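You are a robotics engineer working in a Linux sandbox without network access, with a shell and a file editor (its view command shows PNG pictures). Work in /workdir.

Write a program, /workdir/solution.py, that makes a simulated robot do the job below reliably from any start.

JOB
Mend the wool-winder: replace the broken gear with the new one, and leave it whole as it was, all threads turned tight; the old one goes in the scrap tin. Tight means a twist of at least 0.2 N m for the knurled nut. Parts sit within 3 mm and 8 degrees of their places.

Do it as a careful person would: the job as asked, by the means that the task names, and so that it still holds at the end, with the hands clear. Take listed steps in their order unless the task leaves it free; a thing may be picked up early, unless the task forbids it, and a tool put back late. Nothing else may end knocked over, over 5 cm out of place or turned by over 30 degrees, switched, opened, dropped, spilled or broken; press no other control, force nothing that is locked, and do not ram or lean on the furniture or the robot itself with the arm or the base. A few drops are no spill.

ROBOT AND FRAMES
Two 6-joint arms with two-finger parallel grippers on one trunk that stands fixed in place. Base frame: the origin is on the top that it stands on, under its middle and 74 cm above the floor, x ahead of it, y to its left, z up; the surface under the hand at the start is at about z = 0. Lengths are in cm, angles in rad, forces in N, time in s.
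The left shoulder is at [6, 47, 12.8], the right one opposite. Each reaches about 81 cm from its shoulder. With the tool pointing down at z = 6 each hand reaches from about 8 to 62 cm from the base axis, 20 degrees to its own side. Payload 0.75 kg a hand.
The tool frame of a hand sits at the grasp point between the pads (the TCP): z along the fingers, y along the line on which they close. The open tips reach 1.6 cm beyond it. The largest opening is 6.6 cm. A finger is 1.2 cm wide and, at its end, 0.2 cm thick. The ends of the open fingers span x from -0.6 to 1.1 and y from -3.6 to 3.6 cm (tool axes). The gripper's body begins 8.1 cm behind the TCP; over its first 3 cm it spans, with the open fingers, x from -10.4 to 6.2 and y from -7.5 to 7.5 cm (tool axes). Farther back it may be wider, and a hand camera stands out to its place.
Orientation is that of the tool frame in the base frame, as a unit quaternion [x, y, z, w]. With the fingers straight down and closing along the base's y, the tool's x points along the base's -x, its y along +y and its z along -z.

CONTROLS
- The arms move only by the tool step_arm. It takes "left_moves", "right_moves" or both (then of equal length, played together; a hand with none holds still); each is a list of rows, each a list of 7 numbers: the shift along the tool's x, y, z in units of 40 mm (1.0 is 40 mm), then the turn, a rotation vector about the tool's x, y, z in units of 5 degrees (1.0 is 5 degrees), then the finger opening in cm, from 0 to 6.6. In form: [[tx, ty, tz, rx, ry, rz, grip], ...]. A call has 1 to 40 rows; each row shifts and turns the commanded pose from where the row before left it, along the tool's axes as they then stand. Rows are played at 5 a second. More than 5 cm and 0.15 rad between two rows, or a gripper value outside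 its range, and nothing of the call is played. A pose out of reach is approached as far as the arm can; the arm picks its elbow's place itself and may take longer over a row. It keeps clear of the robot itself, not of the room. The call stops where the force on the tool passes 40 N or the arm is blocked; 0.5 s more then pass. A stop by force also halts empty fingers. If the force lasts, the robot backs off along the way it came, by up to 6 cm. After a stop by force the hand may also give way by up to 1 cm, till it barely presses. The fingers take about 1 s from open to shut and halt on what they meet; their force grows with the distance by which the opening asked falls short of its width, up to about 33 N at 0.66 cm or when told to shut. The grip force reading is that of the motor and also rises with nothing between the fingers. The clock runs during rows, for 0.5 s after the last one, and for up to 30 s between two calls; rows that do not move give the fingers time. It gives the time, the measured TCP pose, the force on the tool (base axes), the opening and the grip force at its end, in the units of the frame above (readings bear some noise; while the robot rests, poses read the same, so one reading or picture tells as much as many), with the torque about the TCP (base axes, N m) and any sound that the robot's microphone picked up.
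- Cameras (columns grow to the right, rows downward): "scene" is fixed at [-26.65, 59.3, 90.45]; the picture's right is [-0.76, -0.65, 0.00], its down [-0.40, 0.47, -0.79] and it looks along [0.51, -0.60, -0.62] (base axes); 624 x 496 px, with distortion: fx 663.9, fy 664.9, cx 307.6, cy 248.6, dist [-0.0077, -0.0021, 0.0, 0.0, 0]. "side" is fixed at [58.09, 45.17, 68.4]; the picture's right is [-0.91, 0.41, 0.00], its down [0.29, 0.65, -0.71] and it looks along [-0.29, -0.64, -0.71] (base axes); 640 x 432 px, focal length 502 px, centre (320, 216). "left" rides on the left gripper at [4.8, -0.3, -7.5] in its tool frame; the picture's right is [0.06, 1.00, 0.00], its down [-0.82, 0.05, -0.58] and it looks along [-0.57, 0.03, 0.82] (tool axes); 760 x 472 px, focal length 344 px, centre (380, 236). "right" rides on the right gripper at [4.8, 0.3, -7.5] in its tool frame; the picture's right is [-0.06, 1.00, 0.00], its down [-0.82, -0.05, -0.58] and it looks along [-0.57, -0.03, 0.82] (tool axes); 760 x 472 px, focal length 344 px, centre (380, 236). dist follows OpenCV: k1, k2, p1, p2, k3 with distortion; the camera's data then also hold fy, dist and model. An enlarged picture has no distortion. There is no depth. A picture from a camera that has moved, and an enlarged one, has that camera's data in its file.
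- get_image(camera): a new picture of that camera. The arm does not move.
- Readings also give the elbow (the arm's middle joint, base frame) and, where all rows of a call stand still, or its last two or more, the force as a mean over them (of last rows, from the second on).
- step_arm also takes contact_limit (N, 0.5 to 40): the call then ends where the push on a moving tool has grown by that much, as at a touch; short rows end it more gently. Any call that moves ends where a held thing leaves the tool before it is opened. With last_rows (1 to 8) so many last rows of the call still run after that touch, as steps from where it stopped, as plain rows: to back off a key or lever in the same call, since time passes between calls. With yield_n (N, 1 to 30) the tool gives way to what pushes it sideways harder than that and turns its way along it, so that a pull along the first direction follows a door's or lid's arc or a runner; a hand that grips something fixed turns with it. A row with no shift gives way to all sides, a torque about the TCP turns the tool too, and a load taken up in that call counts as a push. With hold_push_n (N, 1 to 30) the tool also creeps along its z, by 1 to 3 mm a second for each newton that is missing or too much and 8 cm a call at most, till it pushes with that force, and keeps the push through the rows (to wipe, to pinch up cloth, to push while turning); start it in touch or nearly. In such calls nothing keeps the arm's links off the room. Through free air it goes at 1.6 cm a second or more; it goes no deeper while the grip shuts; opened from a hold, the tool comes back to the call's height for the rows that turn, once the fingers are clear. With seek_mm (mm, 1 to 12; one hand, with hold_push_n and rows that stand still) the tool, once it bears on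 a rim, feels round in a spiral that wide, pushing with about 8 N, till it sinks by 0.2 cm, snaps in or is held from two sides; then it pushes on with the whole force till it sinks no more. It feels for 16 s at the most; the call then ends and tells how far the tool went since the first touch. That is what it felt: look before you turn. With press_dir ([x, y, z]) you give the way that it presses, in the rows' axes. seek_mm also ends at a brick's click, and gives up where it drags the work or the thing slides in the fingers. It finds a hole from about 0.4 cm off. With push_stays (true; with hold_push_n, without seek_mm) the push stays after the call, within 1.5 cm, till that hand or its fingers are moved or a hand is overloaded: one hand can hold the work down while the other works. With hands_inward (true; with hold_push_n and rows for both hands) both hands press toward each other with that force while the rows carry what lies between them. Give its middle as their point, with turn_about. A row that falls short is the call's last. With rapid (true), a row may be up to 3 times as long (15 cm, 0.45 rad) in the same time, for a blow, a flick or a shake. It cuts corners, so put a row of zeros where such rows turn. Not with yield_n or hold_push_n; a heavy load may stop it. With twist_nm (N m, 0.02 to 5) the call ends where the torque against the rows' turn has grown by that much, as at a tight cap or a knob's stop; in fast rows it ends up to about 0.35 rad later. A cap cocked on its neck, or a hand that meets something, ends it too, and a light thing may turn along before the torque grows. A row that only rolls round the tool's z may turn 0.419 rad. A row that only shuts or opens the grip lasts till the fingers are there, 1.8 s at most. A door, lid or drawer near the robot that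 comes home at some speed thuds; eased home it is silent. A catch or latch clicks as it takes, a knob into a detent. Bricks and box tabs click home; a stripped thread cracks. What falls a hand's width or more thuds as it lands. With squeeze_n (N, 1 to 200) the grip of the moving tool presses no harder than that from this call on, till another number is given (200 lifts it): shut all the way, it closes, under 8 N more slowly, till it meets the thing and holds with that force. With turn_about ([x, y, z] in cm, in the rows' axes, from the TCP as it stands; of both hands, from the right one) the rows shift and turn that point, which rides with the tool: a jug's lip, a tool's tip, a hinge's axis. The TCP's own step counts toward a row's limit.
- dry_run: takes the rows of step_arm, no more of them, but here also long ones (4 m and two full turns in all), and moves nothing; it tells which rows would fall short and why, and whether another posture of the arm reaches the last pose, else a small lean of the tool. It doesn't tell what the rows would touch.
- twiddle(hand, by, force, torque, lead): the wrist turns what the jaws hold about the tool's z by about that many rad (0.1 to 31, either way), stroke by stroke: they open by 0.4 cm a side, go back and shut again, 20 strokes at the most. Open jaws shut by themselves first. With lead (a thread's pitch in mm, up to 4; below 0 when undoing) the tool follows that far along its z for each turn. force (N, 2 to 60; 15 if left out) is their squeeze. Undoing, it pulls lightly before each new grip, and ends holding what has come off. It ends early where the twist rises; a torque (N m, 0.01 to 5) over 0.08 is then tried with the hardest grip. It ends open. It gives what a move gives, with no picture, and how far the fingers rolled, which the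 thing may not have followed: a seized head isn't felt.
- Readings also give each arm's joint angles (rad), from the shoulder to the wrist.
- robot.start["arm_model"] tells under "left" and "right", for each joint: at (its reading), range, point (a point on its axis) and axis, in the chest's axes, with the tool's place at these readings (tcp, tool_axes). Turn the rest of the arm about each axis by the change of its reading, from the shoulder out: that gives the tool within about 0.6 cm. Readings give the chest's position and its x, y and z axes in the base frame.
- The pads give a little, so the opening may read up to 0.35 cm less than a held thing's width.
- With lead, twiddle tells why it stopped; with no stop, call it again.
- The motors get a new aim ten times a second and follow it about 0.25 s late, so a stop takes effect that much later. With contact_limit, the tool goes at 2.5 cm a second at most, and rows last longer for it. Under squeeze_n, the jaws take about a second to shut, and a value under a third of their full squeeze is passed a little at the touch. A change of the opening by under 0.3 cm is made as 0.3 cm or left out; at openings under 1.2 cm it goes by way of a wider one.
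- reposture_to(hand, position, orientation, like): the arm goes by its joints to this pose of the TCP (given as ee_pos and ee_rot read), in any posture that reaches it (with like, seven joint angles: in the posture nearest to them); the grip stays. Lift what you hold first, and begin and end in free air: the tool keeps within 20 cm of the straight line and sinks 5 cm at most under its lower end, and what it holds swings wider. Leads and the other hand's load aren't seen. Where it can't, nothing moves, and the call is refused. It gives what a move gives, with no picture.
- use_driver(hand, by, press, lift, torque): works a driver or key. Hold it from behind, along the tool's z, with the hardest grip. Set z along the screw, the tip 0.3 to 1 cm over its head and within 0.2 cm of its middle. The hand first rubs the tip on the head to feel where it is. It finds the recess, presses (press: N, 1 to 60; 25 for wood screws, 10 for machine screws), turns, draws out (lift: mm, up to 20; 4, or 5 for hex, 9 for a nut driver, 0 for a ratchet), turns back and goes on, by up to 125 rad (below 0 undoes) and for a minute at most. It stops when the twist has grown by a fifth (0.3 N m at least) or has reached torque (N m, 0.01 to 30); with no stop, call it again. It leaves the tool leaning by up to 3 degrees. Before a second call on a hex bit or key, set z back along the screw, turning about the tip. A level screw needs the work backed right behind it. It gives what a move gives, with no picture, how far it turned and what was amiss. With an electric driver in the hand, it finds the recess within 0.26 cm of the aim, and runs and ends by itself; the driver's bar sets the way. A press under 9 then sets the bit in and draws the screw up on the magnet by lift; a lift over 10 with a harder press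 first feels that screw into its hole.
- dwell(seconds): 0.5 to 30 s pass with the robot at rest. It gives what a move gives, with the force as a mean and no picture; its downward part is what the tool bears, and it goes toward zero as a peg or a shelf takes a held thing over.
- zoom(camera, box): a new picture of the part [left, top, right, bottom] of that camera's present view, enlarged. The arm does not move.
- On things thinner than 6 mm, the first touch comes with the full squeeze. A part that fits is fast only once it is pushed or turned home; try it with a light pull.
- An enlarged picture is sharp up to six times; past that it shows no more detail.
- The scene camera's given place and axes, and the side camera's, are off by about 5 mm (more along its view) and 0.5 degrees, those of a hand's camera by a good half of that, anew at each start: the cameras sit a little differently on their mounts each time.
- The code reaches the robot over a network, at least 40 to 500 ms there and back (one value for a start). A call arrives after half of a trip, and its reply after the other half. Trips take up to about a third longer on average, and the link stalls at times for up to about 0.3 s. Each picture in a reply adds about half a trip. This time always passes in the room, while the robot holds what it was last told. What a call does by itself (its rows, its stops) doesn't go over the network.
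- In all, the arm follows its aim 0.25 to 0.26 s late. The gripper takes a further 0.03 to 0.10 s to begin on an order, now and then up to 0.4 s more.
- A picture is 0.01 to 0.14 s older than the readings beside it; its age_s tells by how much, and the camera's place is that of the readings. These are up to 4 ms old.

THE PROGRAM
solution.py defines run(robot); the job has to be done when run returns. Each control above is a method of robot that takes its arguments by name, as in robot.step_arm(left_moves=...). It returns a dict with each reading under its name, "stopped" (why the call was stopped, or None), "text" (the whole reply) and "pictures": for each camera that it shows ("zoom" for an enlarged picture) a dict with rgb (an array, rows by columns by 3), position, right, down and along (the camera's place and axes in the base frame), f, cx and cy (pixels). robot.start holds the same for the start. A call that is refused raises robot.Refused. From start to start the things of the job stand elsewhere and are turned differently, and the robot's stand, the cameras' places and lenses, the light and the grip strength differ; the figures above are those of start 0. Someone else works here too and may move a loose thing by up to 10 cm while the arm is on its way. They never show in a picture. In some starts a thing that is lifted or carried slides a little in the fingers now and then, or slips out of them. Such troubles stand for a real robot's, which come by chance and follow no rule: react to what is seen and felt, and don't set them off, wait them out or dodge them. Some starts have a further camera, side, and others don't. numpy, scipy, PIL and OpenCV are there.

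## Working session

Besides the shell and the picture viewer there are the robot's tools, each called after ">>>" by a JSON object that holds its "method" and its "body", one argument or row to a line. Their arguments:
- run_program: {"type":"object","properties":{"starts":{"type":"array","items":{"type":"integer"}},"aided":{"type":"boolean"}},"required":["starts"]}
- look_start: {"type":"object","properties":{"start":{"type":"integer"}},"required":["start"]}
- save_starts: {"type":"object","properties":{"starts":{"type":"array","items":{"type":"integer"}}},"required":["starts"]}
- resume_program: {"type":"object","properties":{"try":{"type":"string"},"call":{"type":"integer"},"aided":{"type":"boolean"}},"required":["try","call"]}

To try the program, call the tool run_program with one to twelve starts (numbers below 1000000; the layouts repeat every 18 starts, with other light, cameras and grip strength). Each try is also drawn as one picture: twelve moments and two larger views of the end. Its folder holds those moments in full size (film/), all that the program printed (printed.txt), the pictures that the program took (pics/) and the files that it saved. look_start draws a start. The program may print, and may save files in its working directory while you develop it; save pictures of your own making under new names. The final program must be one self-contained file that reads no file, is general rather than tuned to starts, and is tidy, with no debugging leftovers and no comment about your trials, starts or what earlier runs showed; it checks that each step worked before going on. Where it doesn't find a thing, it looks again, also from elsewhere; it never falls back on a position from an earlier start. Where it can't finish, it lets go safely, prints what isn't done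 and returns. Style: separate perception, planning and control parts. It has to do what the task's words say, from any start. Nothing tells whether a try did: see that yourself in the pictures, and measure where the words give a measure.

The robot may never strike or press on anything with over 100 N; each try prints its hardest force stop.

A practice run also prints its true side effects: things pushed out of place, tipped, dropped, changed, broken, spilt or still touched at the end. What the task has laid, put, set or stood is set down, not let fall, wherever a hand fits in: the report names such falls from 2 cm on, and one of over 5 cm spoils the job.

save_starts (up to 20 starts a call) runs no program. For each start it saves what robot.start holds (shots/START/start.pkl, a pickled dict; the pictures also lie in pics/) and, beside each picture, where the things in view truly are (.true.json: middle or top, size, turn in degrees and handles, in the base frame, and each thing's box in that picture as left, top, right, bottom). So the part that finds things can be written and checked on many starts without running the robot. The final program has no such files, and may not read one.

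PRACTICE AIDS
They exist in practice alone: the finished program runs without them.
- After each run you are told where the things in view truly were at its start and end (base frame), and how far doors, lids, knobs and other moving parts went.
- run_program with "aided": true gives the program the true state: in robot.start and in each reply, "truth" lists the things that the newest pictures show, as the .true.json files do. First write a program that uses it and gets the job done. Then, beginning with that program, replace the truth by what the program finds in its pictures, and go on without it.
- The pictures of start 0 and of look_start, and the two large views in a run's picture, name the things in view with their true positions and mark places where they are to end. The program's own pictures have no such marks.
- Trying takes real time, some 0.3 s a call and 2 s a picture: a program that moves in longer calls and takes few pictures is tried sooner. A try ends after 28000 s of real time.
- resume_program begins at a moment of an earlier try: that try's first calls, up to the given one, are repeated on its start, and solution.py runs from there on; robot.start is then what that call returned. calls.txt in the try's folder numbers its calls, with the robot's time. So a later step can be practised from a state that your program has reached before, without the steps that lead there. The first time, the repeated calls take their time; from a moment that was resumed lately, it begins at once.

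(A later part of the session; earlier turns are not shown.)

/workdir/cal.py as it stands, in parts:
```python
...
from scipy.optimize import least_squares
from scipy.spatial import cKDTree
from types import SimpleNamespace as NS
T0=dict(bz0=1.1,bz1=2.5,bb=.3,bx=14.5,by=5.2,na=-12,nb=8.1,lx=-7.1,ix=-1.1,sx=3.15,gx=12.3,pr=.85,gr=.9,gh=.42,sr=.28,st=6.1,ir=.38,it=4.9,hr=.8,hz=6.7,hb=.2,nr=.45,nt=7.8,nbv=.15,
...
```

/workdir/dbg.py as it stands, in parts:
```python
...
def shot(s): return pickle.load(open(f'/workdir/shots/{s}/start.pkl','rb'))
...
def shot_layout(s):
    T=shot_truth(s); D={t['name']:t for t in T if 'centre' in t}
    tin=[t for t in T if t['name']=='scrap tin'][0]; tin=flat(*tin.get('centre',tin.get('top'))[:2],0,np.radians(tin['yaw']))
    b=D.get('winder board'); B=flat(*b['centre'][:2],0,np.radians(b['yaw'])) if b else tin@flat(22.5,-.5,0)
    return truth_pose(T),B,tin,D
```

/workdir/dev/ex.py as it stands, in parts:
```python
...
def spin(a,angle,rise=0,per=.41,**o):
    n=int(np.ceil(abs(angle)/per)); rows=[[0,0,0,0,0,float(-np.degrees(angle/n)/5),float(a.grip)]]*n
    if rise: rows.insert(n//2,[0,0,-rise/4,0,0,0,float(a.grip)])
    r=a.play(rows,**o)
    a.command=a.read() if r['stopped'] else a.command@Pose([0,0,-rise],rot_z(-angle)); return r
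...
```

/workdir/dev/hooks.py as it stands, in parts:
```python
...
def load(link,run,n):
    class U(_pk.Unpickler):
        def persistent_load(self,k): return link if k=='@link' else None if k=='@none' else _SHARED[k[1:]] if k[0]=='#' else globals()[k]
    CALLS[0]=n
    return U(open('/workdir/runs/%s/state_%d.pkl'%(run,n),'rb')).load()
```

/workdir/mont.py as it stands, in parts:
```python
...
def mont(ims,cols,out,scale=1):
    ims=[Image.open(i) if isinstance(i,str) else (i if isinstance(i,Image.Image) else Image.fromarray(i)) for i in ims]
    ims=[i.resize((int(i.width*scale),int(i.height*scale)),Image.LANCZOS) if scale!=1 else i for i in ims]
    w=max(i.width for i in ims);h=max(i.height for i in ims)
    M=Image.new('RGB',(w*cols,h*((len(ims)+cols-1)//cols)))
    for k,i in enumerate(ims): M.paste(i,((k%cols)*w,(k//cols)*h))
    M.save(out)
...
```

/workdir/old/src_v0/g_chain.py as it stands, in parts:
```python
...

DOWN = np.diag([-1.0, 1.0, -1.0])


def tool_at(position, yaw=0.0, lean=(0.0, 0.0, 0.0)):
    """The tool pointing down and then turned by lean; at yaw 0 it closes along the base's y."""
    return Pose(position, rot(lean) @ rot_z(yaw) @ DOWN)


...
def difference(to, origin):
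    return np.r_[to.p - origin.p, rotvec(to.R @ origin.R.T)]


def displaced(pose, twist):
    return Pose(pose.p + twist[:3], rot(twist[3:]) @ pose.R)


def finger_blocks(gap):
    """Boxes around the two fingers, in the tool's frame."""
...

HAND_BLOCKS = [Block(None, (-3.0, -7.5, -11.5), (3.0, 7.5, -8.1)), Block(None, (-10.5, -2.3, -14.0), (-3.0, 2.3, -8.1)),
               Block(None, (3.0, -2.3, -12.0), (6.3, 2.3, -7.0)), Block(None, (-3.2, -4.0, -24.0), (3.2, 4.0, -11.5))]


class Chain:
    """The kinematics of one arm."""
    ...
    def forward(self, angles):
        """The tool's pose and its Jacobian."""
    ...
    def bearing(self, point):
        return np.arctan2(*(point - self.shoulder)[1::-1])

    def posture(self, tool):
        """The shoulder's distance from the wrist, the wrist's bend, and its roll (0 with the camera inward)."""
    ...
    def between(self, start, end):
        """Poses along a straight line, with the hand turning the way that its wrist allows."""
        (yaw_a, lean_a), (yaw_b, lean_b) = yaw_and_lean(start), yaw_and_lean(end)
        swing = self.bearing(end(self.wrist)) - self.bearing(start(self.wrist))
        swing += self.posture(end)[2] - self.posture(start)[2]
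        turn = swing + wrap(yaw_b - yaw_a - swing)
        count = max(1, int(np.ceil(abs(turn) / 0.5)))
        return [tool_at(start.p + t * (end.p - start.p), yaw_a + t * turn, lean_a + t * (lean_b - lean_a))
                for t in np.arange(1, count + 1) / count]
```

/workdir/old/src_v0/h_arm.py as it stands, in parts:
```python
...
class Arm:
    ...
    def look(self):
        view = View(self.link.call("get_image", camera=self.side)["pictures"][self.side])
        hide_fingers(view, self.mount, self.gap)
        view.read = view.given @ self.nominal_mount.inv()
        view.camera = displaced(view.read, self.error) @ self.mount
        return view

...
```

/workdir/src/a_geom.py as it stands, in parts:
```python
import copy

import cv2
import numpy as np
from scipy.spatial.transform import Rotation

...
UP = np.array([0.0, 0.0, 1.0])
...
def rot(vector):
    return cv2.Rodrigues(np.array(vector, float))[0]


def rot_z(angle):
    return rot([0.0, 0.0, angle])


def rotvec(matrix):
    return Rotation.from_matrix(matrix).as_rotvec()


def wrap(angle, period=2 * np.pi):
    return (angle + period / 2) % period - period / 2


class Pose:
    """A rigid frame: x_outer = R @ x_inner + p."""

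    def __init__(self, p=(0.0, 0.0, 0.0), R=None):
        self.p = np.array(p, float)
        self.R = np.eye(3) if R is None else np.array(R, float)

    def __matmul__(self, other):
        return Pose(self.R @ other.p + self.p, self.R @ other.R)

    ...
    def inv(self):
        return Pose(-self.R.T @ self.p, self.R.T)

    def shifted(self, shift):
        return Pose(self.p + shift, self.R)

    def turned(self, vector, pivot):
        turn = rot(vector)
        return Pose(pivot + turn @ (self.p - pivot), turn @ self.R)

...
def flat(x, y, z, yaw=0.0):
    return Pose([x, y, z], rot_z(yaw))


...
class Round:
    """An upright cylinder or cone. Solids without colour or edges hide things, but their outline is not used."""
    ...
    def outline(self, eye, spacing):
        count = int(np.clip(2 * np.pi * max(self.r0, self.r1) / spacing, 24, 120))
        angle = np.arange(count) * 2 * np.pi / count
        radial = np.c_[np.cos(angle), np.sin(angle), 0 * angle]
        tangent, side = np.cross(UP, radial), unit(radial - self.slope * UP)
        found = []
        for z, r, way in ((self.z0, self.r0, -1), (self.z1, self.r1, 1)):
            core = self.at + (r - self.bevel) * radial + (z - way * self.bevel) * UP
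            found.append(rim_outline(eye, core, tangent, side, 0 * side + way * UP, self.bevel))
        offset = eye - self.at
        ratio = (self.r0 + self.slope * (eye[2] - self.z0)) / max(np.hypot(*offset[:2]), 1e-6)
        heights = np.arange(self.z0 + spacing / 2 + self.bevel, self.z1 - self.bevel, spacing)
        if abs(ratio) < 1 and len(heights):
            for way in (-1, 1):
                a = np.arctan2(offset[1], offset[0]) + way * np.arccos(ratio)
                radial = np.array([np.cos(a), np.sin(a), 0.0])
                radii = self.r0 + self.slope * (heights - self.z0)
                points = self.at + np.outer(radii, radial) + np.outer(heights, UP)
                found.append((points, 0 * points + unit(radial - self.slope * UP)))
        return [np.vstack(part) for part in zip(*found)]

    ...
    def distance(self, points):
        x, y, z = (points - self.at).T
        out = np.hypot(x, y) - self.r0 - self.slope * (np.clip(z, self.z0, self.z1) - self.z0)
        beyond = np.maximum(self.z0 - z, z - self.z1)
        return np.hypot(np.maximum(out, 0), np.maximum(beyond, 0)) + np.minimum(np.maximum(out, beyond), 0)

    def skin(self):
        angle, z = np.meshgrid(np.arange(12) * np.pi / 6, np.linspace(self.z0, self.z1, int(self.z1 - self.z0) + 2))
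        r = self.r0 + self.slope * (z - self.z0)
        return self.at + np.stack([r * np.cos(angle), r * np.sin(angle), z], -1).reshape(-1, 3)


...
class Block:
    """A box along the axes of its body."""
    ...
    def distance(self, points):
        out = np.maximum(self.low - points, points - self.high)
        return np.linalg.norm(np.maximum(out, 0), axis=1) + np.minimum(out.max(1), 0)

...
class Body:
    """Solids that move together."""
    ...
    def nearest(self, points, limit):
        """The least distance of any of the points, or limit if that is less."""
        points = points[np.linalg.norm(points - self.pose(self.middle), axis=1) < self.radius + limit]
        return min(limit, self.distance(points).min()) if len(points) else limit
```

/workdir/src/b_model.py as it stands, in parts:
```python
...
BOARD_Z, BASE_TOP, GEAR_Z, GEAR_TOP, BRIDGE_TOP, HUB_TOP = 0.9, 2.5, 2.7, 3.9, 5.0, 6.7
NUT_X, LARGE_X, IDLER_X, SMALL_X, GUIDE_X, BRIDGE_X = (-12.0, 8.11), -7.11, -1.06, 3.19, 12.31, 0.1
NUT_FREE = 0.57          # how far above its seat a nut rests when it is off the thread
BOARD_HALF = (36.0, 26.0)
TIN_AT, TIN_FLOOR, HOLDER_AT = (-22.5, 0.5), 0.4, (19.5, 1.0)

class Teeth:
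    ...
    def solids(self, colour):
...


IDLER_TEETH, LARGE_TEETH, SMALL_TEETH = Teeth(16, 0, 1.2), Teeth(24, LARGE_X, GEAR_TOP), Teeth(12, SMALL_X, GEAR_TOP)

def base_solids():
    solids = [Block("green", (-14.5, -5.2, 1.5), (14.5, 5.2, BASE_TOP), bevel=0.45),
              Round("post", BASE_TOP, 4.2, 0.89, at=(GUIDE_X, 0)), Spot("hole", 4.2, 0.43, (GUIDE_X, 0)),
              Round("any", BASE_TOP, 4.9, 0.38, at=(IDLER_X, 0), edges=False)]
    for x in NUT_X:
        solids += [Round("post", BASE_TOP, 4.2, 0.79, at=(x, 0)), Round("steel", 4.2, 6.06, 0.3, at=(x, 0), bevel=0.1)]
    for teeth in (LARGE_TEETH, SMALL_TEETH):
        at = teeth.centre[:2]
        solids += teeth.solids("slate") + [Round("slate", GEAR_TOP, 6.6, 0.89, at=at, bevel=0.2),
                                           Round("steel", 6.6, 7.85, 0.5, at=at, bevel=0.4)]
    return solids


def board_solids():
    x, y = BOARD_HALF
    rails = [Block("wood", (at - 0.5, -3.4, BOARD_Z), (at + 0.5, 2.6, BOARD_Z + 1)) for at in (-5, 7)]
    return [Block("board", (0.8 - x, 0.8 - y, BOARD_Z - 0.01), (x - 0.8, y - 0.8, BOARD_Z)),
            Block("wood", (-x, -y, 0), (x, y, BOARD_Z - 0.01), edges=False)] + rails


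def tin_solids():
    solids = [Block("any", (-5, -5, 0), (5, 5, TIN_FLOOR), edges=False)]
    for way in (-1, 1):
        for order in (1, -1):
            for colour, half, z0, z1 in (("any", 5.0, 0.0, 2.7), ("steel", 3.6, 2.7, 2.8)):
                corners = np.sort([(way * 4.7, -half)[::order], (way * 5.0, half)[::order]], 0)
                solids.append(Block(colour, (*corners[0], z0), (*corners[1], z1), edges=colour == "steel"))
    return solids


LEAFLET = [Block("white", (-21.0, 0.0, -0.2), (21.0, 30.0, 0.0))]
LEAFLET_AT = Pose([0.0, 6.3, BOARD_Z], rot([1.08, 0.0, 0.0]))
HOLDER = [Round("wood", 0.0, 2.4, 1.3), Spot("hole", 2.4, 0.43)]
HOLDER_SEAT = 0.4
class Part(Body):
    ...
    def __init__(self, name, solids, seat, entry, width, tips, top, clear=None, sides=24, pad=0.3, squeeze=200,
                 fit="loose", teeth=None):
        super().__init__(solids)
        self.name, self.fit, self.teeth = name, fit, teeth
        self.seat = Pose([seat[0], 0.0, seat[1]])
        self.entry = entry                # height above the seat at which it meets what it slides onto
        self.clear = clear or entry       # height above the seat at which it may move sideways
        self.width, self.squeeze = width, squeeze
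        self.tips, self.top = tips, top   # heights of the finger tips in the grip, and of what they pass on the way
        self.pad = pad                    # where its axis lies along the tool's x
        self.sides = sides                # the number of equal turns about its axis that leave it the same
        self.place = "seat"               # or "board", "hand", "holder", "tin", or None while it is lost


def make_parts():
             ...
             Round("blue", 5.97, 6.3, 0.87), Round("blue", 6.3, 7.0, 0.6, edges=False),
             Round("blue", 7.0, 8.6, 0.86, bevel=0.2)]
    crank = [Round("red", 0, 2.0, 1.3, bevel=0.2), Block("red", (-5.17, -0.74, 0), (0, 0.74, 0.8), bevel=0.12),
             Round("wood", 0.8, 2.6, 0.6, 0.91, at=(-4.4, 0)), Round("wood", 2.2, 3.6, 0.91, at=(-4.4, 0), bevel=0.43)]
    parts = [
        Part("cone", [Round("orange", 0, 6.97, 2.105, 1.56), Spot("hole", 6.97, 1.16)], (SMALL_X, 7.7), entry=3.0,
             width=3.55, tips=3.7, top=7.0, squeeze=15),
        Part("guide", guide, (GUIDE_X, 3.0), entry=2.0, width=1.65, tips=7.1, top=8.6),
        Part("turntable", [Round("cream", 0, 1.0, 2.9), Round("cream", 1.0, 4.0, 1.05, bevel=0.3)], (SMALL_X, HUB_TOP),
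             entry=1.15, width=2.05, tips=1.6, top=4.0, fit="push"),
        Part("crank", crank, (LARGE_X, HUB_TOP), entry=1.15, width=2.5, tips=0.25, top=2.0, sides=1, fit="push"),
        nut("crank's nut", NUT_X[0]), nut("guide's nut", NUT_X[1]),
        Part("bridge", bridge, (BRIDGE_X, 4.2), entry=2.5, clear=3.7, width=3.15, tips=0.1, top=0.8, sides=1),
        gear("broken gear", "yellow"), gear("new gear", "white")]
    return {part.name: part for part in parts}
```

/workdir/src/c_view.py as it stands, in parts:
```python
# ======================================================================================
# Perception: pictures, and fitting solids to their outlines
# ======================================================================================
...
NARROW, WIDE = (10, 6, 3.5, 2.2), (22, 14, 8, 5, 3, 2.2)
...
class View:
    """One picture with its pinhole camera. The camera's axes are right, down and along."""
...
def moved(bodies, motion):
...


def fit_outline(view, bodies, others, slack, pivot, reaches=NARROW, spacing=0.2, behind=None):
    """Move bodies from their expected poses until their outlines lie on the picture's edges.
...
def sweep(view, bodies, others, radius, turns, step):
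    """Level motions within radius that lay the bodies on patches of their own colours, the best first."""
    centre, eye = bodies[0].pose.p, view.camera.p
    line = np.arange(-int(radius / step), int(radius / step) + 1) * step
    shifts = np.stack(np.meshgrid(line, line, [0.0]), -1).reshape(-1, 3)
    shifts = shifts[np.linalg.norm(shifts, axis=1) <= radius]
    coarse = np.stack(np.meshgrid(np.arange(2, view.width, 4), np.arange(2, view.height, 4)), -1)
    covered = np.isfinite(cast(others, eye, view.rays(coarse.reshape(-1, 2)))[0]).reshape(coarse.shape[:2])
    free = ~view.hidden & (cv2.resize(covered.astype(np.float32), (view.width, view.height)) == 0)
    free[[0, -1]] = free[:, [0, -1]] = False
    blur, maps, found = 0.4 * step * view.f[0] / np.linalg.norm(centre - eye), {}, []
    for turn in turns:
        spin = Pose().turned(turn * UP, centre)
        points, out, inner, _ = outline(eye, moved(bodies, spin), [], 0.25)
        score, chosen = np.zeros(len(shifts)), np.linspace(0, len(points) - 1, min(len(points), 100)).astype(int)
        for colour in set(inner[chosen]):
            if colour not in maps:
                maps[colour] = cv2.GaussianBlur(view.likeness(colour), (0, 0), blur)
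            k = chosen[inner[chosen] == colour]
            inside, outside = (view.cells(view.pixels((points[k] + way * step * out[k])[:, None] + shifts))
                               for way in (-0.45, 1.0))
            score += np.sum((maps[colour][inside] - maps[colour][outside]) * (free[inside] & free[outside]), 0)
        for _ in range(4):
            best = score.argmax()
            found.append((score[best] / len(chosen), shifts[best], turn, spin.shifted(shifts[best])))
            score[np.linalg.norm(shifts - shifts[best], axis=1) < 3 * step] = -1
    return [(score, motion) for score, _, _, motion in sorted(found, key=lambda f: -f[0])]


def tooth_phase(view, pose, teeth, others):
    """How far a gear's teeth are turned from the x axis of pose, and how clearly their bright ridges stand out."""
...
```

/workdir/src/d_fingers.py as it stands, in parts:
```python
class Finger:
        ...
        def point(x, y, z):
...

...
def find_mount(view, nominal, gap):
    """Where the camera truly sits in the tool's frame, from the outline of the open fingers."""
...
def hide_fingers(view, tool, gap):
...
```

```bash
cd /workdir && rm src/g_chain.py.keep src/h_arm.py.keep 2>/dev/null; mv src/g_chain.py.keep src/g_chain.py 2>/dev/null; cp old/src_v0/g_chain.py src/g_chain.py && python3 - <<'E'
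s=open('src/b_model.py').read()
a=s.index('def board_solids'); b=s.index('def tin_solids')
s=s[:a]+s[b:]
s=s.replace('''LEAFLET = [''','''BOARD = [Block("board", (-35.2, -25.2, BOARD_Z - 0.01), (35.2, 25.2, BOARD_Z)),
         Block("wood", (-36.0, -26.0, 0), (36.0, 26.0, BOARD_Z - 0.01), edges=False)]
RAILS = [Block("wood", (at - 0.5, -3.4, BOARD_Z), (at + 0.5, 2.6, BOARD_Z + 1)) for at in (-5, 7)]
LEAFLET = [''').replace('''BOARD_HALF = (36.0, 26.0)
''','')
s=s.replace('''        self.place = "seat" ''','''        self.span = np.abs(self.points[:, 1]).max()
        self.place = "seat" ''')
open('src/b_model.py','w').write(s)
s=open('src/c_view.py').read()
s=s.replace('''            found.append((score[best] / len(chosen), shifts[best], turn, spin.shifted(shifts[best])))''','''            found.append((score[best] / len(chosen), spin.shifted(shifts[best])))''')
s=s.replace('''    return [(score, motion) for score, _, _, motion in sorted(found, key=lambda f: -f[0])]
''','''    return [motion for _, motion in sorted(found, key=lambda f: -f[0])]


def search(view, bodies, others, radius, turns, step, slack):
    """The best fit of bodies anywhere within radius of their poses, turned by one of turns."""
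    size = view.f[0] / np.linalg.norm(bodies[0].pose.p - view.camera.p)
    reaches = [reach for reach in WIDE if reach < max(2.2 * step * size, 6)]
    fits = []
    for motion in sweep(view, bodies, others, radius, turns, step)[:5]:
        fits.append(fit_outline(view, moved(bodies, motion), others, slack, motion(bodies[0].pose.p), reaches, step / 3))
        fits[-1].motion = fits[-1].motion @ motion
    return max(fits, key=lambda fit: fit.quality)
''')
open('src/c_view.py','w').write(s)

s=open('src/g_chain.py').read()
s=s.replace('''HAND_BLOCKS = [Block(None, (-3.0, -7.5, -11.5), (3.0, 7.5, -8.1)), Block(None, (-10.5, -2.3, -14.0), (-3.0, 2.3, -8.1)),
               Block(None, (3.0, -2.3, -12.0), (6.3, 2.3, -7.0)), Block(None, (-3.2, -4.0, -24.0), (3.2, 4.0, -11.5))]
''','''HAND_BLOCKS = [Block(None, (-3.5, -8.0, -12.0), (3.5, 8.0, -7.6)), Block(None, (-11.0, -2.8, -14.5), (-3.0, 2.8, -7.6)),
               Block(None, (3.0, -2.8, -12.5), (6.8, 2.8, -6.5)), Block(None, (-3.7, -4.5, -24.0), (3.7, 4.5, -12.0))]


@functools.lru_cache(maxsize=None)
def hand_shape(gap):
    return Body(finger_blocks(gap) + HAND_BLOCKS)


def hand_at(tool, gap):
    return hand_shape(round(gap, 1)).at(tool)
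''')
s=s.replace("count = max(1, int(np.ceil(abs(turn) / 0.5)))","count = max(1, int(np.ceil(max(abs(turn) / 0.3, np.linalg.norm(end.p - start.p) / 3))))")
s=s.replace('''DOWN = np.diag([-1.0, 1.0, -1.0])
''','''DOWN = np.diag([-1.0, 1.0, -1.0])
OPEN = 6.6
PINCH = np.array([0.3, 0.0, 0.9])        # the middle of the finger pads' ends, in the tool's frame
FINGER_END = np.array([0.39, 0.0, 1.6])
''')
open('src/g_chain.py','w').write(s)
s=open('src/a_geom.py').read()
s=s.replace('import copy\n','import copy\nimport functools\n')
s=s.replace('''class Pose:
''','''def circle(count):
    return np.arange(count) * 2 * np.pi / count


class Pose:
''')
s=s.replace("angle = np.arange(count) * 2 * np.pi / count","angle = circle(count)").replace("np.meshgrid(np.arange(12) * np.pi / 6,","np.meshgrid(circle(12),")
s=s.replace('from scipy.spatial.transform','from scipy.spatial import cKDTree\nfrom scipy.spatial.transform')
open('src/a_geom.py','w').write(s)
E
cat > src/e_bench.py <<'E'
# ======================================================================================
# Perception: keeping track of the things on the bench
# ======================================================================================

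class Trouble(Exception):
    """A step went wrong in a way that another attempt may put right."""


def level(motion, about):
    """The part of a motion that shifts a point sideways and turns about the vertical."""
    return Pose().turned(motion.yaw * UP, about).shifted((motion(about) - about) * (1, 1, 0))


class Bench:
    """Where everything is believed to be."""

    def __init__(self):
        self.base = Body(base_solids(), flat(35, 0, 0))
        self.board = Body(BOARD, flat(45, 0, 0, -np.pi / 2))
        self.rails = Body(RAILS, self.board.pose)
        self.leaflet = Body(LEAFLET, self.board.pose @ LEAFLET_AT)
        self.holder = Body(HOLDER, self.board.pose @ flat(*HOLDER_AT, BOARD_Z))
        self.tin = Body(tin_solids(), self.board.pose @ flat(*TIN_AT, BOARD_Z))
        self.parts = make_parts()
        for part in self.parts.values():
            part.pose = self.base.pose @ part.seat
        self.parts["new gear"].place = None

    def winder(self):
        return [self.base] + [part for part in self.parts.values() if part.place == "seat"]

    def things(self, *but):
        parts = [part for part in self.parts.values() if part.place not in (None, "hand")]
        return [t for t in [self.base, self.rails, self.leaflet, self.holder, self.tin] + parts if t not in but]

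    def move(self, bodies, motion):
        for body in bodies:
            body.pose = motion @ body.pose


class Eyes:
    """Updates the bench, and each arm's idea of where it is, from pictures."""

    def __init__(self, link, arms, bench):
        self.link, self.arms, self.bench = link, arms, bench

    def fixed_views(self):
        for camera in ("scene", "side"):
            if camera in self.link.robot.start["pictures"]:
                yield View(self.link.call("get_image", camera=camera)["pictures"][camera])

    def survey(self):
        """Find the winder and the board with a fixed camera, and get a first idea of where the new gear lies."""
        bench, gear, slack = self.bench, self.bench.parts["new gear"], (1.5, 1.5, 0.01, 0.002, 0.002, 0.1)
        board = [bench.board, bench.rails, bench.leaflet, bench.holder]
        for view in self.fixed_views():
            fit = search(view, bench.winder(), [], 35, circle(36), 1.0, slack)
            if fit.quality < 0.45:
                continue
            bench.move(bench.winder(), fit.motion)
            fit = search(view, board, bench.winder(), 30, np.radians(np.arange(-45, 46, 3)), 1.5, slack)
            if fit.quality < 0.3:
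                continue
            bench.move(board + [bench.tin], fit.motion)
            gear.pose = bench.board.pose @ flat(0, -12, BOARD_Z)
            bench.move([gear], search(view, [gear], bench.things(), 40, [0.0], 0.6, slack).motion)
            return
        raise Trouble("no fixed camera shows the winder on its board")

    def find_winder_again(self):
        bench = self.bench
        for view in self.fixed_views():
            fit = search(view, bench.winder(), [], 15, np.radians(np.arange(-50, 51, 10)), 1.0,
                         (1.5, 1.5, 0.01, 0.002, 0.002, 0.1))
            if fit.quality > 0.45:
                return bench.move(bench.winder(), fit.motion)

    def look(self, arm):
        """A picture from a hand's camera. What the hand holds is measured in it."""
        view = arm.look()
        view.screens = [hand_at(other.pose, other.gap) for other in self.arms if other is not arm]
        if arm.load:
            self.measure_load(arm, view)
            view.screens.append(arm.load.at(view.tool @ arm.hold))
        return view

    def measure_load(self, arm, view):
        part, slack = arm.load, (0.25, 0.25, 0.25, 0.02, 0.02, 0.04)
        part.pose = view.tool @ arm.first_hold
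        fit = fit_outline(view, [part], [], slack, view.tool(PINCH), NARROW, behind="any")
        if fit.quality < 0.7:
            again = fit_outline(view, [part], [], np.multiply(slack, 3), view.tool(PINCH), WIDE, behind="any")
            if again.quality > fit.quality + 0.1:
                fit, arm.first_hold = again, view.tool.inv() @ again.motion @ part.pose
        if fit.quality < 0.3:
            raise Trouble(f"the {part.name} does not lie in the hand as it should")
        part.pose = fit.motion @ view.tool @ (arm.first_hold if fit.motion is None else view.tool.inv() @ part.pose)
        self.find_teeth(view, part, [])
        arm.hold = view.tool.inv() @ part.pose

    def find_teeth(self, view, part, others):
        if part.teeth:
            phase, clarity = tooth_phase(view, part.pose, part.teeth, others)
            if clarity > 0.03:
                part.pose = part.pose @ flat(0, 0, 0, phase)

    def fix(self, arm, view):
        """Correct the arm's idea of its pose by where the picture shows the winder."""
        bench, winder = self.bench, self.bench.winder()
        others, pivot, doubt = bench.things(*winder) + view.screens, view.tool(PINCH), arm.doubt()
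        slack = np.repeat([doubt, doubt / 30], 3)
        fit = fit_outline(view, winder, others, slack, pivot, NARROW if doubt < 0.3 else WIDE)
        if fit.quality < 0.6:
            again = search(view, winder, others, 12, np.radians(np.arange(-24, 25, 6)), 0.6, (1, 1, 1, 0.06, 0.06, 0.1))
            fit = again if again.quality > fit.quality + 0.1 else fit
        if fit.quality < 0.4 or fit.count < 40:
            raise Trouble("the winder is not to be seen")
        shift = level(fit.motion, bench.base.pose.p)
        if doubt < 1 and (np.linalg.norm(shift(pivot) - pivot) > 2.5 or abs(shift.yaw) > 0.1):
            bench.move(winder, shift)
            raise Trouble("the winder has moved")
        arm.correct(view, fit.motion.inv())

    def locate(self, view, thing, radius=11):
        """Find a thing that stands free, at its expected pose or within radius of it."""
        others, slack = self.bench.things(thing) + view.screens, (0.6, 0.6, 0.3, 0.01, 0.01, 0.05)
        if getattr(thing, "teeth", None):
            slack = (0.6, 0.6, 0.5, 0.1, 0.1, 0.05)
        fit = fit_outline(view, [thing], others, slack, thing.pose.p, NARROW)
        if fit.quality < 0.7:
            turns = [0.0] if getattr(thing, "sides", 1) > 1 or thing is self.bench.holder else circle(36)
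            again = search(view, [thing], others, radius, turns, 0.5, slack)
            fit = again if again.quality > fit.quality + 0.05 else fit
        if fit.quality < 0.45:
            return False
        thing.pose = fit.motion @ thing.pose
        if isinstance(thing, Part):
            self.find_teeth(view, thing, others)
        return True

    def locate_on_seat(self, view, part, rise=0.1):
        """Measure a part that is on its seat, or up to about rise above it."""
        others = self.bench.things(part) + view.screens
        fit = fit_outline(view, [part], others, (0.05, 0.05, rise, 0.01, 0.01, 0.05), part.pose.p, NARROW)
        if fit.quality < 0.4:
            return False
        part.pose = fit.motion @ part.pose
        self.find_teeth(view, part, others)
        return True

    def watch(self, arm, thing):
        """Look at a thing that the hand is close to. It is trouble if it is far from where it was expected."""
        view, before = self.look(arm), thing.pose
        if thing in self.bench.winder():
            self.fix(arm, view)
            if thing is not self.bench.base:
                self.locate_on_seat(view, thing)
        elif not self.locate(view, thing):
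            raise Lost(thing)
        elif np.linalg.norm(thing.pose.p - before.p) > 3 or (getattr(thing, "sides", 2) == 1
                                                             and abs(wrap(thing.pose.yaw - before.yaw)) > 0.2):
            raise Trouble("a thing has been moved")
        return view

    def mesh(self, view):
        """The turn, in the winder's frame, at which the idler's teeth fit between those of its neighbours."""
        bench, votes = self.bench, 0j
        for teeth in (LARGE_TEETH, SMALL_TEETH):
            others = bench.things(bench.base) + view.screens + [Body(hub_solids(teeth), bench.base.pose)]
            phase, clarity = tooth_phase(view, bench.base.pose, teeth, others)
            votes -= clarity * np.exp(-1j * teeth.count * phase)
        return votes


class Lost(Trouble):
    def __init__(self, thing):
        super().__init__("a thing is not where it was")
        self.thing = thing


E
python3 - <<'E'
s=open('/workdir/src/e_bench.py').read()
s=s.replace('''        part.pose = fit.motion @ view.tool @ (arm.first_hold if fit.motion is None else view.tool.inv() @ part.pose)
''','''        part.pose = fit.motion @ part.pose
''')
a=s.index('class Lost(Trouble)'); lost=s[a:]; s=s[:a]
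lost=lost.replace('class Lost(Trouble):\n','class Lost(Trouble):\n    """A thing has to be looked for."""\n\n')
s=s.replace('def level(',lost+'def level(')
open('/workdir/src/e_bench.py','w').write(s)
s=open('/workdir/src/b_model.py').read()
s=s.replace('''        at = teeth.centre[:2]
        solids += teeth.solids("slate") + [Round("slate", GEAR_TOP, 6.6, 0.89, at=at, bevel=0.2),
                                           Round("steel", 6.6, 7.85, 0.5, at=at, bevel=0.4)]
''','''        solids += teeth.solids("slate") + hub_solids(teeth)
''').replace('''def base_solids():''','''def hub_solids(teeth):
    at = teeth.centre[:2]
    return [Round("slate", GEAR_TOP, 6.6, 0.89, at=at, bevel=0.2), Round("steel", 6.6, 7.85, 0.5, at=at, bevel=0.4)]


def base_solids():''')
open('/workdir/src/b_model.py','w').write(s)
E
cat > src/h_plan.py <<'E'
# ======================================================================================
# Planning: grasps, places to put things, and routes
# ======================================================================================

PITCHES = (0.0, 0.2, -0.2, 0.4, -0.4, 0.6, -0.6)
HOLD_SPOTS = [(-3.6, BRIDGE_TOP), (-2.6, BRIDGE_TOP), (0.5, BRIDGE_TOP), (5.6, BRIDGE_TOP), (NUT_X[1] + 0.7, 6.3),
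              (10.6, BRIDGE_TOP)]


def room(movers, things, limit):
    """The least distance from the movers to the things or the board, or limit if that is less."""
    for mover in movers:
        skin = mover.skin()
        limit = min(limit, skin[:, 2].min() - BOARD_Z)
        for thing in things:
            if np.linalg.norm(mover.pose(mover.middle) - thing.pose(thing.middle)) < mover.radius + thing.radius + limit:
                limit = min(thing.nearest(skin, limit), mover.nearest(thing.skin(), limit))
    return limit


def hand_fits(tool, gap, things):
    return all(room([hand_at(tool.shifted(rise * UP), gap)], things, 1.0) > 0.35 for rise in (0.5, 2.5))


def opening(part):
    return min(OPEN, part.width + 1.8)


def effort(arm, tool, rise):
    """How awkward a pose is for an arm that must also rise from it; infinite if it can't be done."""
    low, high = arm.as_read(tool), arm.as_read(tool.shifted(rise * UP))
    if not (arm.chain.reaches(low, 1.5) and arm.chain.reaches(high, 1.0)):
        return np.inf
    span, _, roll = arm.chain.posture(low)
    return 0.3 * abs(roll) + 0.15 * max(span - 54, 0) + 0.15 * max(30 - span, 0)


def askew(tool, bench):
    """A cost for not closing across the winder, from where the hand's camera sees it best."""
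    return 0.8 * abs(tool.R[:, 1] @ bench.base.pose.R[:, 0])


def cheapest(options, works):
    """Of (cost, option) pairs, the cheapest whose option works."""
    for cost, option in sorted(options, key=lambda pair: pair[0]):
        if cost < np.inf and works(option):
            return cost, option
    return np.inf, None


def grasp_on(part, turn, pitch):
    """The tool's pose in a part's frame."""
    tool = Pose(R=rot_z(turn) @ DOWN @ rot([0.0, pitch, 0.0]))
    height = part.tips + 0.7 * np.cos(pitch) + 0.6 * abs(np.sin(pitch))
    return tool.shifted(height * UP - tool([part.pad, 0.0, PINCH[2]]))


def rise_from(part):
    """How far a part must rise to be free of where it is."""
    return {"seat": part.clear, "holder": 2.0, "tin": 2.6}.get(part.place, 1.0) + 0.6


def plan_grasp(bench, arm, part, pitch):
    options, things = [], bench.things()
    for turn in circle(max(part.sides, 2)):
        grasp = grasp_on(part, turn, pitch)
        tool = part.pose @ grasp
        cost = effort(arm, tool, max(rise_from(part), part.top - part.tips + 0.6))
        options.append((cost + askew(tool, bench) * (part.place == "seat"), grasp))
    return cheapest(options, lambda grasp: hand_fits(part.pose @ grasp, opening(part), things))


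class Target:
    """Where a part is to go, as an offset from a thing. entry and clear are as for a part's seat."""

    def __init__(self, place, anchor, offset, entry=0.0, clear=0.0):
        self.place, self.anchor, self.offset, self.entry, self.clear = place, anchor, offset, entry, clear

    @property
    def pose(self):
        return self.anchor.pose @ self.offset


def plan_target(bench, arm, part, grasp, place):
    """The best turn at which to put a part on its seat, in the holder or in the tin."""
    rest = NUT_FREE if part.fit == "thread" else 0.0
    anchor, offset, entry, clear = {
        "seat": (bench.base, part.seat.shifted(rest * UP), part.entry - rest, part.clear - rest),
        "holder": (bench.holder, flat(0, 0, HOLDER_SEAT), 2.0, 2.0),
        "tin": (bench.tin, flat(0, 0, TIN_FLOOR), 0.0, 2.6)}[place]
    options, things = [], bench.things(part)
    for turn in circle(part.sides):
        target = Target(place, anchor, offset @ flat(0, 0, 0, turn), entry, clear)
        tool = target.pose @ grasp
        options.append((effort(arm, tool, clear + 0.6) + askew(tool, bench) * (place == "seat"), target))
    gap = min(OPEN, part.width + (0.4 if place == "tin" else 1.2))
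    return cheapest(options, lambda target: hand_fits(target.pose @ grasp, gap, things))


def plan_parking(bench, arm, part, grasp, reserved=(), other=None):
    """A bare place on the board for a part; with other, one that this other arm reaches too."""
    things = bench.things(part) + list(reserved)
    taken = cKDTree(bench.board.pose.inv()(np.vstack([thing.skin() for thing in things]))[:, :2])
    grid = np.stack(np.meshgrid(np.arange(-32, 33, 2.0), np.arange(-23, 4, 1.5), [BOARD_Z]), -1).reshape(-1, 3)
    spots = bench.board.pose(grid)
    cost = 0.04 * np.linalg.norm(spots - part.pose.p, axis=1) + 100 * (spots[:, 0] < 19)
    for user, limit in ((arm, 52), (other, 52)):
        if user:
            cost += 0.3 * np.maximum(np.linalg.norm((spots - user.chain.shoulder)[:, :2], axis=1) - limit, 0)
    footprint, options = np.unique(part.points.round(1) * (1, 1, 0), axis=0), []
    for turn in circle(24) if part.sides == 1 else [0.0]:
        points = (grid[:, None] + footprint @ rot_z(turn).T)[..., :2]
        free = np.minimum(taken.query(points)[0], 1.5 + np.min((35, 25) - np.abs(points), -1)).min(1)
        crowded = 0.6 * np.maximum(4.5 - free, 0) + 100 * (free < 2.2)
        options += [(total, spot, turn) for total, spot in zip(cost + crowded, grid) if total < 100]
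    targets = []
    for total, spot, turn in sorted(options, key=lambda option: option[0])[:300 if part.sides == 1 else 40]:
        for extra in circle(min(part.sides, 12)):
            target = Target("board", bench.board, flat(*spot, turn + extra), 0.0, 1.0)
            targets.append((total + effort(arm, target.pose @ grasp, part.top - part.tips + 1.5), target))
    return cheapest(targets, lambda target: hand_fits(target.pose @ grasp, opening(part), things))


def plan_hold(bench, arm, part, puller):
    """A pose in which shut fingers press the winder down while the other hand, at puller, pulls a part off."""
    winder, things = bench.base.pose, bench.things()
    way = np.sign(winder.R[:, 0] @ (part.pose.p - arm.chain.shoulder))
    crank = bench.parts["crank"]
    spots = HOLD_SPOTS + [(LARGE_X, HUB_TOP + crank.top)] * (crank.place == "seat")
    pulling = [hand_at(puller.shifted(rise * UP), opening(part)) for rise in (0, 3, 7)]
    options = []
    for (x, z), heading, tilt, turn in itertools.product(spots, np.radians([-40, -20, 0, 20, 40]),
                                                         (0.35, 0.52, 0.7), circle(8)):
        if way * (part.seat.p[0] - x) > 3:
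            yaw = winder.yaw + heading + np.pi * (way < 0)
            tool = tool_at([0, 0, 0], yaw + turn, tilt * np.cross(-UP, rot_z(yaw)[:, 0]))
            tool = tool.shifted(winder([x, 0, z]) - tool(FINGER_END))
            options.append((effort(arm, tool, 3) + 2 * tilt + abs(heading) + 0.15 * abs(part.seat.p[0] - x), tool))
    return cheapest(options, lambda tool: room([hand_at(tool, 0)], pulling, 2.0) > 1.0
                    and room([hand_at(tool.shifted(1.3 * UP), 0)], things, 1.0) > 0.7)


class Move:
    """One arm's taking of a part to a target; hold is the other hand's pose if the part has to be pulled off."""

    def __init__(self, arm, grasp, target, hold=None):
        self.arm, self.grasp, self.target, self.hold = arm, grasp, target, hold


def plan_move(bench, arms, part, place, reserved=()):
    """The easiest way to take a part to a place, or else to where the other arm can take it on."""
    for relay in (False, True):
        best, best_cost = None, np.inf
        for pitch, (arm, other) in itertools.product(PITCHES, (arms, arms[::-1])):
            cost = 4 * abs(pitch)
            if cost >= best_cost or (pitch and part.fit == "thread") or (abs(pitch) > 0.4 and part.top < 1.5):
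                continue
            extra, grasp = plan_grasp(bench, arm, part, pitch)
            cost, hold = cost + extra, None
            if cost >= best_cost:
                continue
            if relay or place == "board":
                extra, target = plan_parking(bench, arm, part, grasp, reserved, other if relay else None)
            else:
                extra, target = plan_target(bench, arm, part, grasp, place)
            cost += extra
            if cost < best_cost and part.fit == "push" and part.place == "seat":
                extra, hold = plan_hold(bench, other, part, part.pose @ grasp)
                cost += extra
            if cost < best_cost:
                best, best_cost = Move(arm, grasp, target, hold), cost
        if best:
            return best
    raise Trouble(f"no arm can take the {part.name}")


def within_reach(arm, tool):
    """The pose, leaning away from the shoulder as far as it must for the arm to get there."""
    axis = np.cross(-UP, rot_z(arm.chain.bearing(tool.p))[:, 0])
    for lean in np.arange(0, 1.0, 0.05):
        leaning = tool.turned(lean * axis, tool.p)
        if arm.chain.posture(arm.as_read(leaning))[0] < arm.chain.upper + arm.chain.fore - 0.8:
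            break
    return leaning


def plan_route(arm, goal, things, margin=1.8):
    """The lowest way to a pose, or to just above it, on which the hand and its load keep clear of all things."""
    shapes = [hand_at(Pose(), max(arm.gap, arm.grip))] + ([arm.load.at(arm.hold)] if arm.load else [])
    poses, heights = [arm.pose] + arm.chain.between(arm.pose, goal), []
    for pose in poses:
        for _ in range(25):
            lack = margin - room(moved(shapes, within_reach(arm, pose)), things, margin)
            if lack <= 0:
                break
            pose = pose.shifted(max(lack, 0.4) * UP)
        heights.append(pose.p[2])
    heights = np.array(heights)
    lifted = np.where(heights > [pose.p[2] for pose in poses], heights, 0)
    cruise = np.maximum(heights, np.maximum(np.r_[0, lifted[:-1]], np.r_[lifted[1:], 0]))
    cruise = np.minimum(np.maximum.accumulate(cruise), np.maximum.accumulate(cruise[::-1])[::-1])
    route = [Pose([*pose.p[:2], z], pose.R) for pose, z in zip(poses + [goal], [*cruise, heights[-1]])]
    return [within_reach(arm, pose) for pose in route]


def viewpoint(arm, point, height):
    """A pose from which a hand's camera has a good view of a point."""
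    yaw = arm.chain.bearing(point)
    return within_reach(arm, tool_at([*(point - 0.25 * height * rot_z(yaw)[:, 0] + 2 * rot_z(yaw)[:, 0])[:2], height], yaw))


def nearer(arms, point):
    return min(arms, key=lambda arm: np.linalg.norm(point - arm.chain.shoulder))


def resting_pose(arm):
    way = np.sign(arm.chain.shoulder[1])
    position = np.array([30.0, 40.0 * way, 23.0])
    return tool_at(position, arm.chain.bearing(position) - 0.6 * way)


E
sed -i 's/^import functools$/import functools\nimport itertools/' src/a_geom.py
rm -f src/h_arm.py
cat > src/i_arm.py <<'E'
# ======================================================================================
# Control: one arm
# ======================================================================================

JOINT_SCATTER = np.array([1.3, 2.2, 2.0, 2.5, 2.0, 2.5]) / 1000
JOINT_LAG = np.array([[-4, -27, -10, -4, -4, -4], [4, 9, 10, 4, 4, 4]]) / 1000   # when turning back, and on
SAG = 0.5
FINE, ROUGH = (0.06, 0.15, 0.01), (0.15, 0.3, 0.02)   # how near a pose: sideways, in height, in angle


def joints_to_move(jacobian, miss, within):
    """The joint turns that best remove a miss. Each joint that breaks free lands a little off, so few are used."""
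    scale = 1 / np.array([within[0], within[0], within[1], within[2], within[2], within[2]])
    weighted, wanted = jacobian * scale[:, None], miss * scale
    best, best_cost = np.zeros(6), np.inf
    for pattern in range(1, 64):
        used = np.array([pattern >> j & 1 for j in range(6)], bool)
        turns = np.zeros(6)
        turns[used] = np.linalg.lstsq(weighted[:, used], wanted, rcond=None)[0]
        cost = np.sum((weighted @ turns - wanted) ** 2) + np.sum((weighted * JOINT_SCATTER)[:, used] ** 2)
        if cost < best_cost:
            best, best_cost = turns, cost
    return best


def is_within(miss, within, factor=1.0):
    return np.all(np.array([np.hypot(*miss[:2]), abs(miss[2]), np.linalg.norm(miss[3:])]) < np.multiply(within, factor))


class Link:
    """The robot and its latest readings."""

    def __init__(self, robot):
        self.robot, self.readings = robot, dict(robot.start)

    def call(self, name, **arguments):
        try:
            reply = getattr(self.robot, name)(**arguments)
        except self.robot.Refused as refusal:
            raise Trouble(f"refused: {refusal}")
        self.readings.update(reply)
        return reply


class Arm:
    """Moves one hand to true poses, allowing for joint friction and for the error of its readings."""

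    def __init__(self, link, side):
        self.link, self.side = link, side
        start = link.robot.start
        self.chain = Chain(start["arm_model"][side], Pose(start["chest position"], np.transpose(start["chest axes"])))
        self.command, self.grip, self.lag = self.read(), OPEN, JOINT_LAG.copy()
        self.nominal_mount = self.read().inv() @ View(start["pictures"][side]).camera
        self.mount = self.nominal_mount
        self.error, self.fixed_at = np.zeros(6), None
        self.load = self.hold = self.first_hold = None    # the part in the hand, and its pose in the tool's frame

    def reading(self, name):
        return self.link.readings[f"{self.side}_{name}"]

    @property
    def gap(self):
        return self.reading("finger_gap")

    @property
    def force(self):
        return np.array(self.reading("contact_force"))

    def read(self):
        return Pose(self.reading("ee_pos"), Rotation.from_quat(self.reading("ee_rot")).as_matrix())

    @property
    def pose(self):
        return displaced(self.read(), self.error)

    def as_read(self, pose):
        return displaced(pose, -self.error)

    def jacobian(self):
        return self.chain.forward(np.array(self.reading("joint angles"))[Chain.JOINTS])[1]

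    @property
    def focus(self):
        """The point in the tool's frame that has to be placed well."""
        return self.hold.p if self.load else PINCH

    def miss(self, goal):
        pose = self.pose
        return np.r_[goal(self.focus) - pose(self.focus), rotvec(goal.R @ pose.R.T)]

    def look(self):
        view = View(self.link.call("get_image", camera=self.side)["pictures"][self.side])
        view.read = view.camera @ self.nominal_mount.inv()
        view.tool = displaced(view.read, self.error)
        view.camera = view.tool @ self.mount
        hide_fingers(view, view.tool, self.gap)
        return view

    def calibrate_mount(self):
        view = View(self.link.call("get_image", camera=self.side)["pictures"][self.side])
        self.mount, share = find_mount(view, self.nominal_mount, self.gap)
        return share > 0.6

    def doubt(self):
        """How far the hand may be from where it is thought to be."""
        if self.fixed_at is None:
            return 2.0
        change = difference(self.read(), self.fixed_at)
        return min(0.15 + 0.03 * np.linalg.norm(change[:3]) + 0.1 * np.linalg.norm(change[3:]), 0.8)

    def correct(self, view, motion):
        """Take note that a picture was taken from a pose that differs by motion from the one believed."""
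        view.camera, view.tool = motion @ view.camera, motion @ view.tool
        self.error, self.fixed_at = difference(view.tool, view.read), view.read
        if self.load:
            self.load.pose = view.screens[-1].pose = view.tool @ self.hold

    def play(self, rows, end, **options):
        """Play rows that bring the commanded pose to end. Tells whether they were stopped by the twist."""
        for first in range(0, len(rows), 40):
            reply = self.link.call("step_arm", **{self.side + "_moves": rows[first:first + 40]}, **options)
            if reply["stopped"] or "out of reach" in reply["text"]:
                self.command = self.read()
                if reply["stopped"] and "twist_nm" in options:
                    return True
                raise Trouble(reply["stopped"] or "a pose is out of reach")
        self.command = end
        return False

    def row(self, shift=(0, 0, 0), turn=(0, 0, 0)):
        return [*(float(s) / 4 for s in shift), *(float(t) / 5 for t in np.degrees(turn)), float(self.grip)]

    def send(self, commands, step, rest=0, **options):
        rows, at = [], self.command
        for command in commands:
            turn = rotvec(at.R.T @ command.R)
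            count = int(np.ceil(max(np.linalg.norm(command.p - at.p) / step, np.linalg.norm(turn) / 0.145) - 1e-6))
            rows += [self.row((at.R @ rot(turn * k / count)).T @ (command.p - at.p) / count, turn / count)
                     for k in range(count)]
            at = command
        self.play(rows + [self.row()] * max(rest, not rows), at, **options)

    def travel(self, route):
        self.send([self.as_read(pose).shifted(SAG * UP) for pose in route], step=3.2)

    def nudge(self, goal, within=FINE, step=0.8, free=True, rest=0):
        """A short straight move, with each joint commanded past its goal by what its friction holds back."""
        start, jacobian = self.read(), self.jacobian()
        at_focus = jacobian + np.r_[np.cross(jacobian[3:].T, start.R @ self.focus).T, np.zeros((3, 6))]
        needed = joints_to_move(at_focus, self.miss(goal), within)
        ahead, middle = np.linalg.solve(jacobian, difference(self.command, start)), self.lag.mean(0)
        still = middle + 0.6 * (np.clip(ahead, *self.lag) - middle)
        lead = np.where(needed == 0, still, np.where(needed > 0, self.lag[1], self.lag[0]))
        commands = [displaced(start, jacobian @ (needed + lead))]
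        if free and np.linalg.norm((jacobian @ needed)[:3]) > 0.6:
            commands.insert(0, displaced(start, jacobian @ (middle + 0.8 * (lead - middle))))
        self.send(commands, step, rest)
        if free:
            ahead = np.linalg.solve(self.jacobian(), difference(self.command, self.read()))
            for j in np.flatnonzero(needed):
                way = int(needed[j] > 0)
                change = np.clip(ahead[j] - self.lag[way, j], -0.01, 0.01)
                self.lag[way, j] += 0.35 * change
                self.lag[:, j] += 0.15 * change
            self.lag = np.clip(self.lag, JOINT_LAG - 0.014, JOINT_LAG + 0.014)

    def settle(self, goal, within=FINE, tries=6):
        """Nudge through free air until the hand is close to a pose."""
        for attempt in range(tries):
            if is_within(self.miss(goal), within, 1 + 0.08 * attempt):
                return
            self.nudge(goal, within)

    def relax(self):
        """Stop pushing on whatever the hand touches."""
        self.send([displaced(self.read(), self.jacobian() @ self.lag.mean(0))], step=1.0)

    def slide(self, distance, push, stride=0.4, line=None, force=34):
        """Go straight up, or down for a negative distance. Tells whether the hand got there.

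        It gives up when its aim leads it by push, or at this force. Without a line to keep to it gives way sideways.
        """
        way, start, stuck = np.sign(distance), self.pose, 0.0
        while True:
            pose = self.pose
            left = abs(distance) - way * (pose.p[2] - start.p[2])
            if left < 0.1:
                return True
            if stuck > push or (stuck > 0.3 and -way * self.force[2] > force):
                return False
            lead, R = stuck + min(left, stride), (line or start).R
            aim = np.array([*(line or pose)(self.focus)[:2], pose(self.focus)[2] + way * lead])
            self.nudge(Pose(aim - R @ self.focus, R), (0.06, 0.08, 0.012), free=False)
            stuck = max(lead - way * (self.pose.p[2] - pose.p[2]), 0.0)

    def wiggle(self, radius, twist):
        """Circle the command sideways, and rock it about the vertical, keeping up the push."""
        middle, about = self.command, self.command(self.focus)
        ring = [middle.turned(twist * np.sin(angle) * UP, about).shifted(radius * rot_z(angle)[:, 0])
                for angle in circle(8)]
        self.send(ring + [middle], step=1.0)

    @property
    def roll(self):
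        return self.chain.posture(self.command)[2]

    def roll_to(self, roll, per_row=0.41, **options):
        """Turn the last joint alone. Tells whether the twist stopped it."""
        turn = self.roll - roll
        count = max(1, int(np.ceil(abs(turn) / per_row)))
        return self.play([self.row(turn=(0, 0, turn / count))] * count, self.command @ flat(0, 0, 0, turn), **options)

    def set_grip(self, gap, **options):
        self.grip = gap
        self.play([self.row()], self.command, **options)


E
cat > t2.py <<'E'
exec(open('dbg.py').read())
class FR:
    def __init__(s,n): s.start=shot(n)
def sim(s,draw=None):
    W,B,tin,D=shot_layout(s); link=Link(FR(s)); arms=[Arm(link,'left'),Arm(link,'right')]; b=Bench()
    b.move(b.winder(),W@b.base.pose.inv()); b.move([b.board,b.rails,b.leaflet,b.holder,b.tin],B@b.board.pose.inv())
    g=b.parts['new gear']; g.pose=flat(*D['new gear']['centre'][:2],.9,np.radians(D['new gear']['yaw'])); g.place='board'
    out=[]; t0=time.time(); P=b.parts
    m=plan_move(b,arms,P['bridge'],'board'); res=[P['bridge'].at(m.target.pose)]
    steps=[('cone','board'),('guide','holder'),('turntable','board'),('crank','board'),("crank's nut",'board'),("guide's nut",'board'),('bridge','board'),('broken gear','tin'),('new gear','seat'),('bridge','seat'),("crank's nut",'seat'),("guide's nut",'seat'),('guide','seat'),('crank','seat'),('turntable','seat'),('cone','seat')]
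    for n,place in steps:
        p=P[n]
        if n=='bridge': res=[]
        for k in range(3):
            try: m=plan_move(b,arms,p,place,res)
            except Trouble as t: out.append('FAIL:'+n); break
            pitch=np.degrees(np.arccos(-m.grasp.R[2,2]))
            out.append(n[:2]+':'+m.arm.side[0]+('%d'%round(pitch) if pitch>1 else '')+('' if m.target.place==place else '*')+('' if not m.hold else '[u%.0f t%.0f]'%(W.inv()(m.hold(FINGER_END))[0],np.degrees(np.arccos(-m.hold.R[2,2])))))
            p.pose=m.target.pose; p.place=m.target.place
            if p.place==place: break
        if n=='broken gear' and draw is not None:
            im=np.full((400,480,3),255,'uint8')
            for k,t in enumerate(b.things()+[b.board]):
                pts=t.skin(); pts=pts if t is not b.board else B(np.array([[x,y,0] for x in np.arange(-36,37,.5) for y in(-26,26)]+[[x,y,0] for x in(-36,36) for y in np.arange(-26,27,.5)]))
                for q in pts: cv2.circle(im,(int(240-q[1]*4.5),int(330-q[0]*4.5)),1,[(200,0,0),(0,150,0),(0,0,200),(150,150,0),(0,150,150),(150,0,150)][k%6],-1)
            cv2.putText(im,str(s),(5,20),0,.7,(0,0,0)); draw.append(im[60:320])
    print(s,' '.join(out),'%.0fs'%(time.time()-t0),flush=True)
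ims=[]
for s in (map(int,sys.argv[1:]) if len(sys.argv)>1 else range(18)): sim(s,ims)
mont(ims,4,'v/a.png',.9)
E
python3 t2.py
```

```text
Traceback (most recent call last):
  File "/workdir/t2.py", line 29, in <module>
    for s in (map(int,sys.argv[1:]) if len(sys.argv)>1 else range(18)): sim(s,ims)
                                                                        ~~~^^^^^^^
  File "/workdir/t2.py", line 9, in sim
    m=plan_move(b,arms,P['bridge'],'board'); res=[P['bridge'].at(m.target.pose)]
  File "/workdir/src/h_plan.py", line 174, in plan_move
    raise Trouble(f"no arm can take the {part.name}")
Trouble: no arm can take the bridge
```

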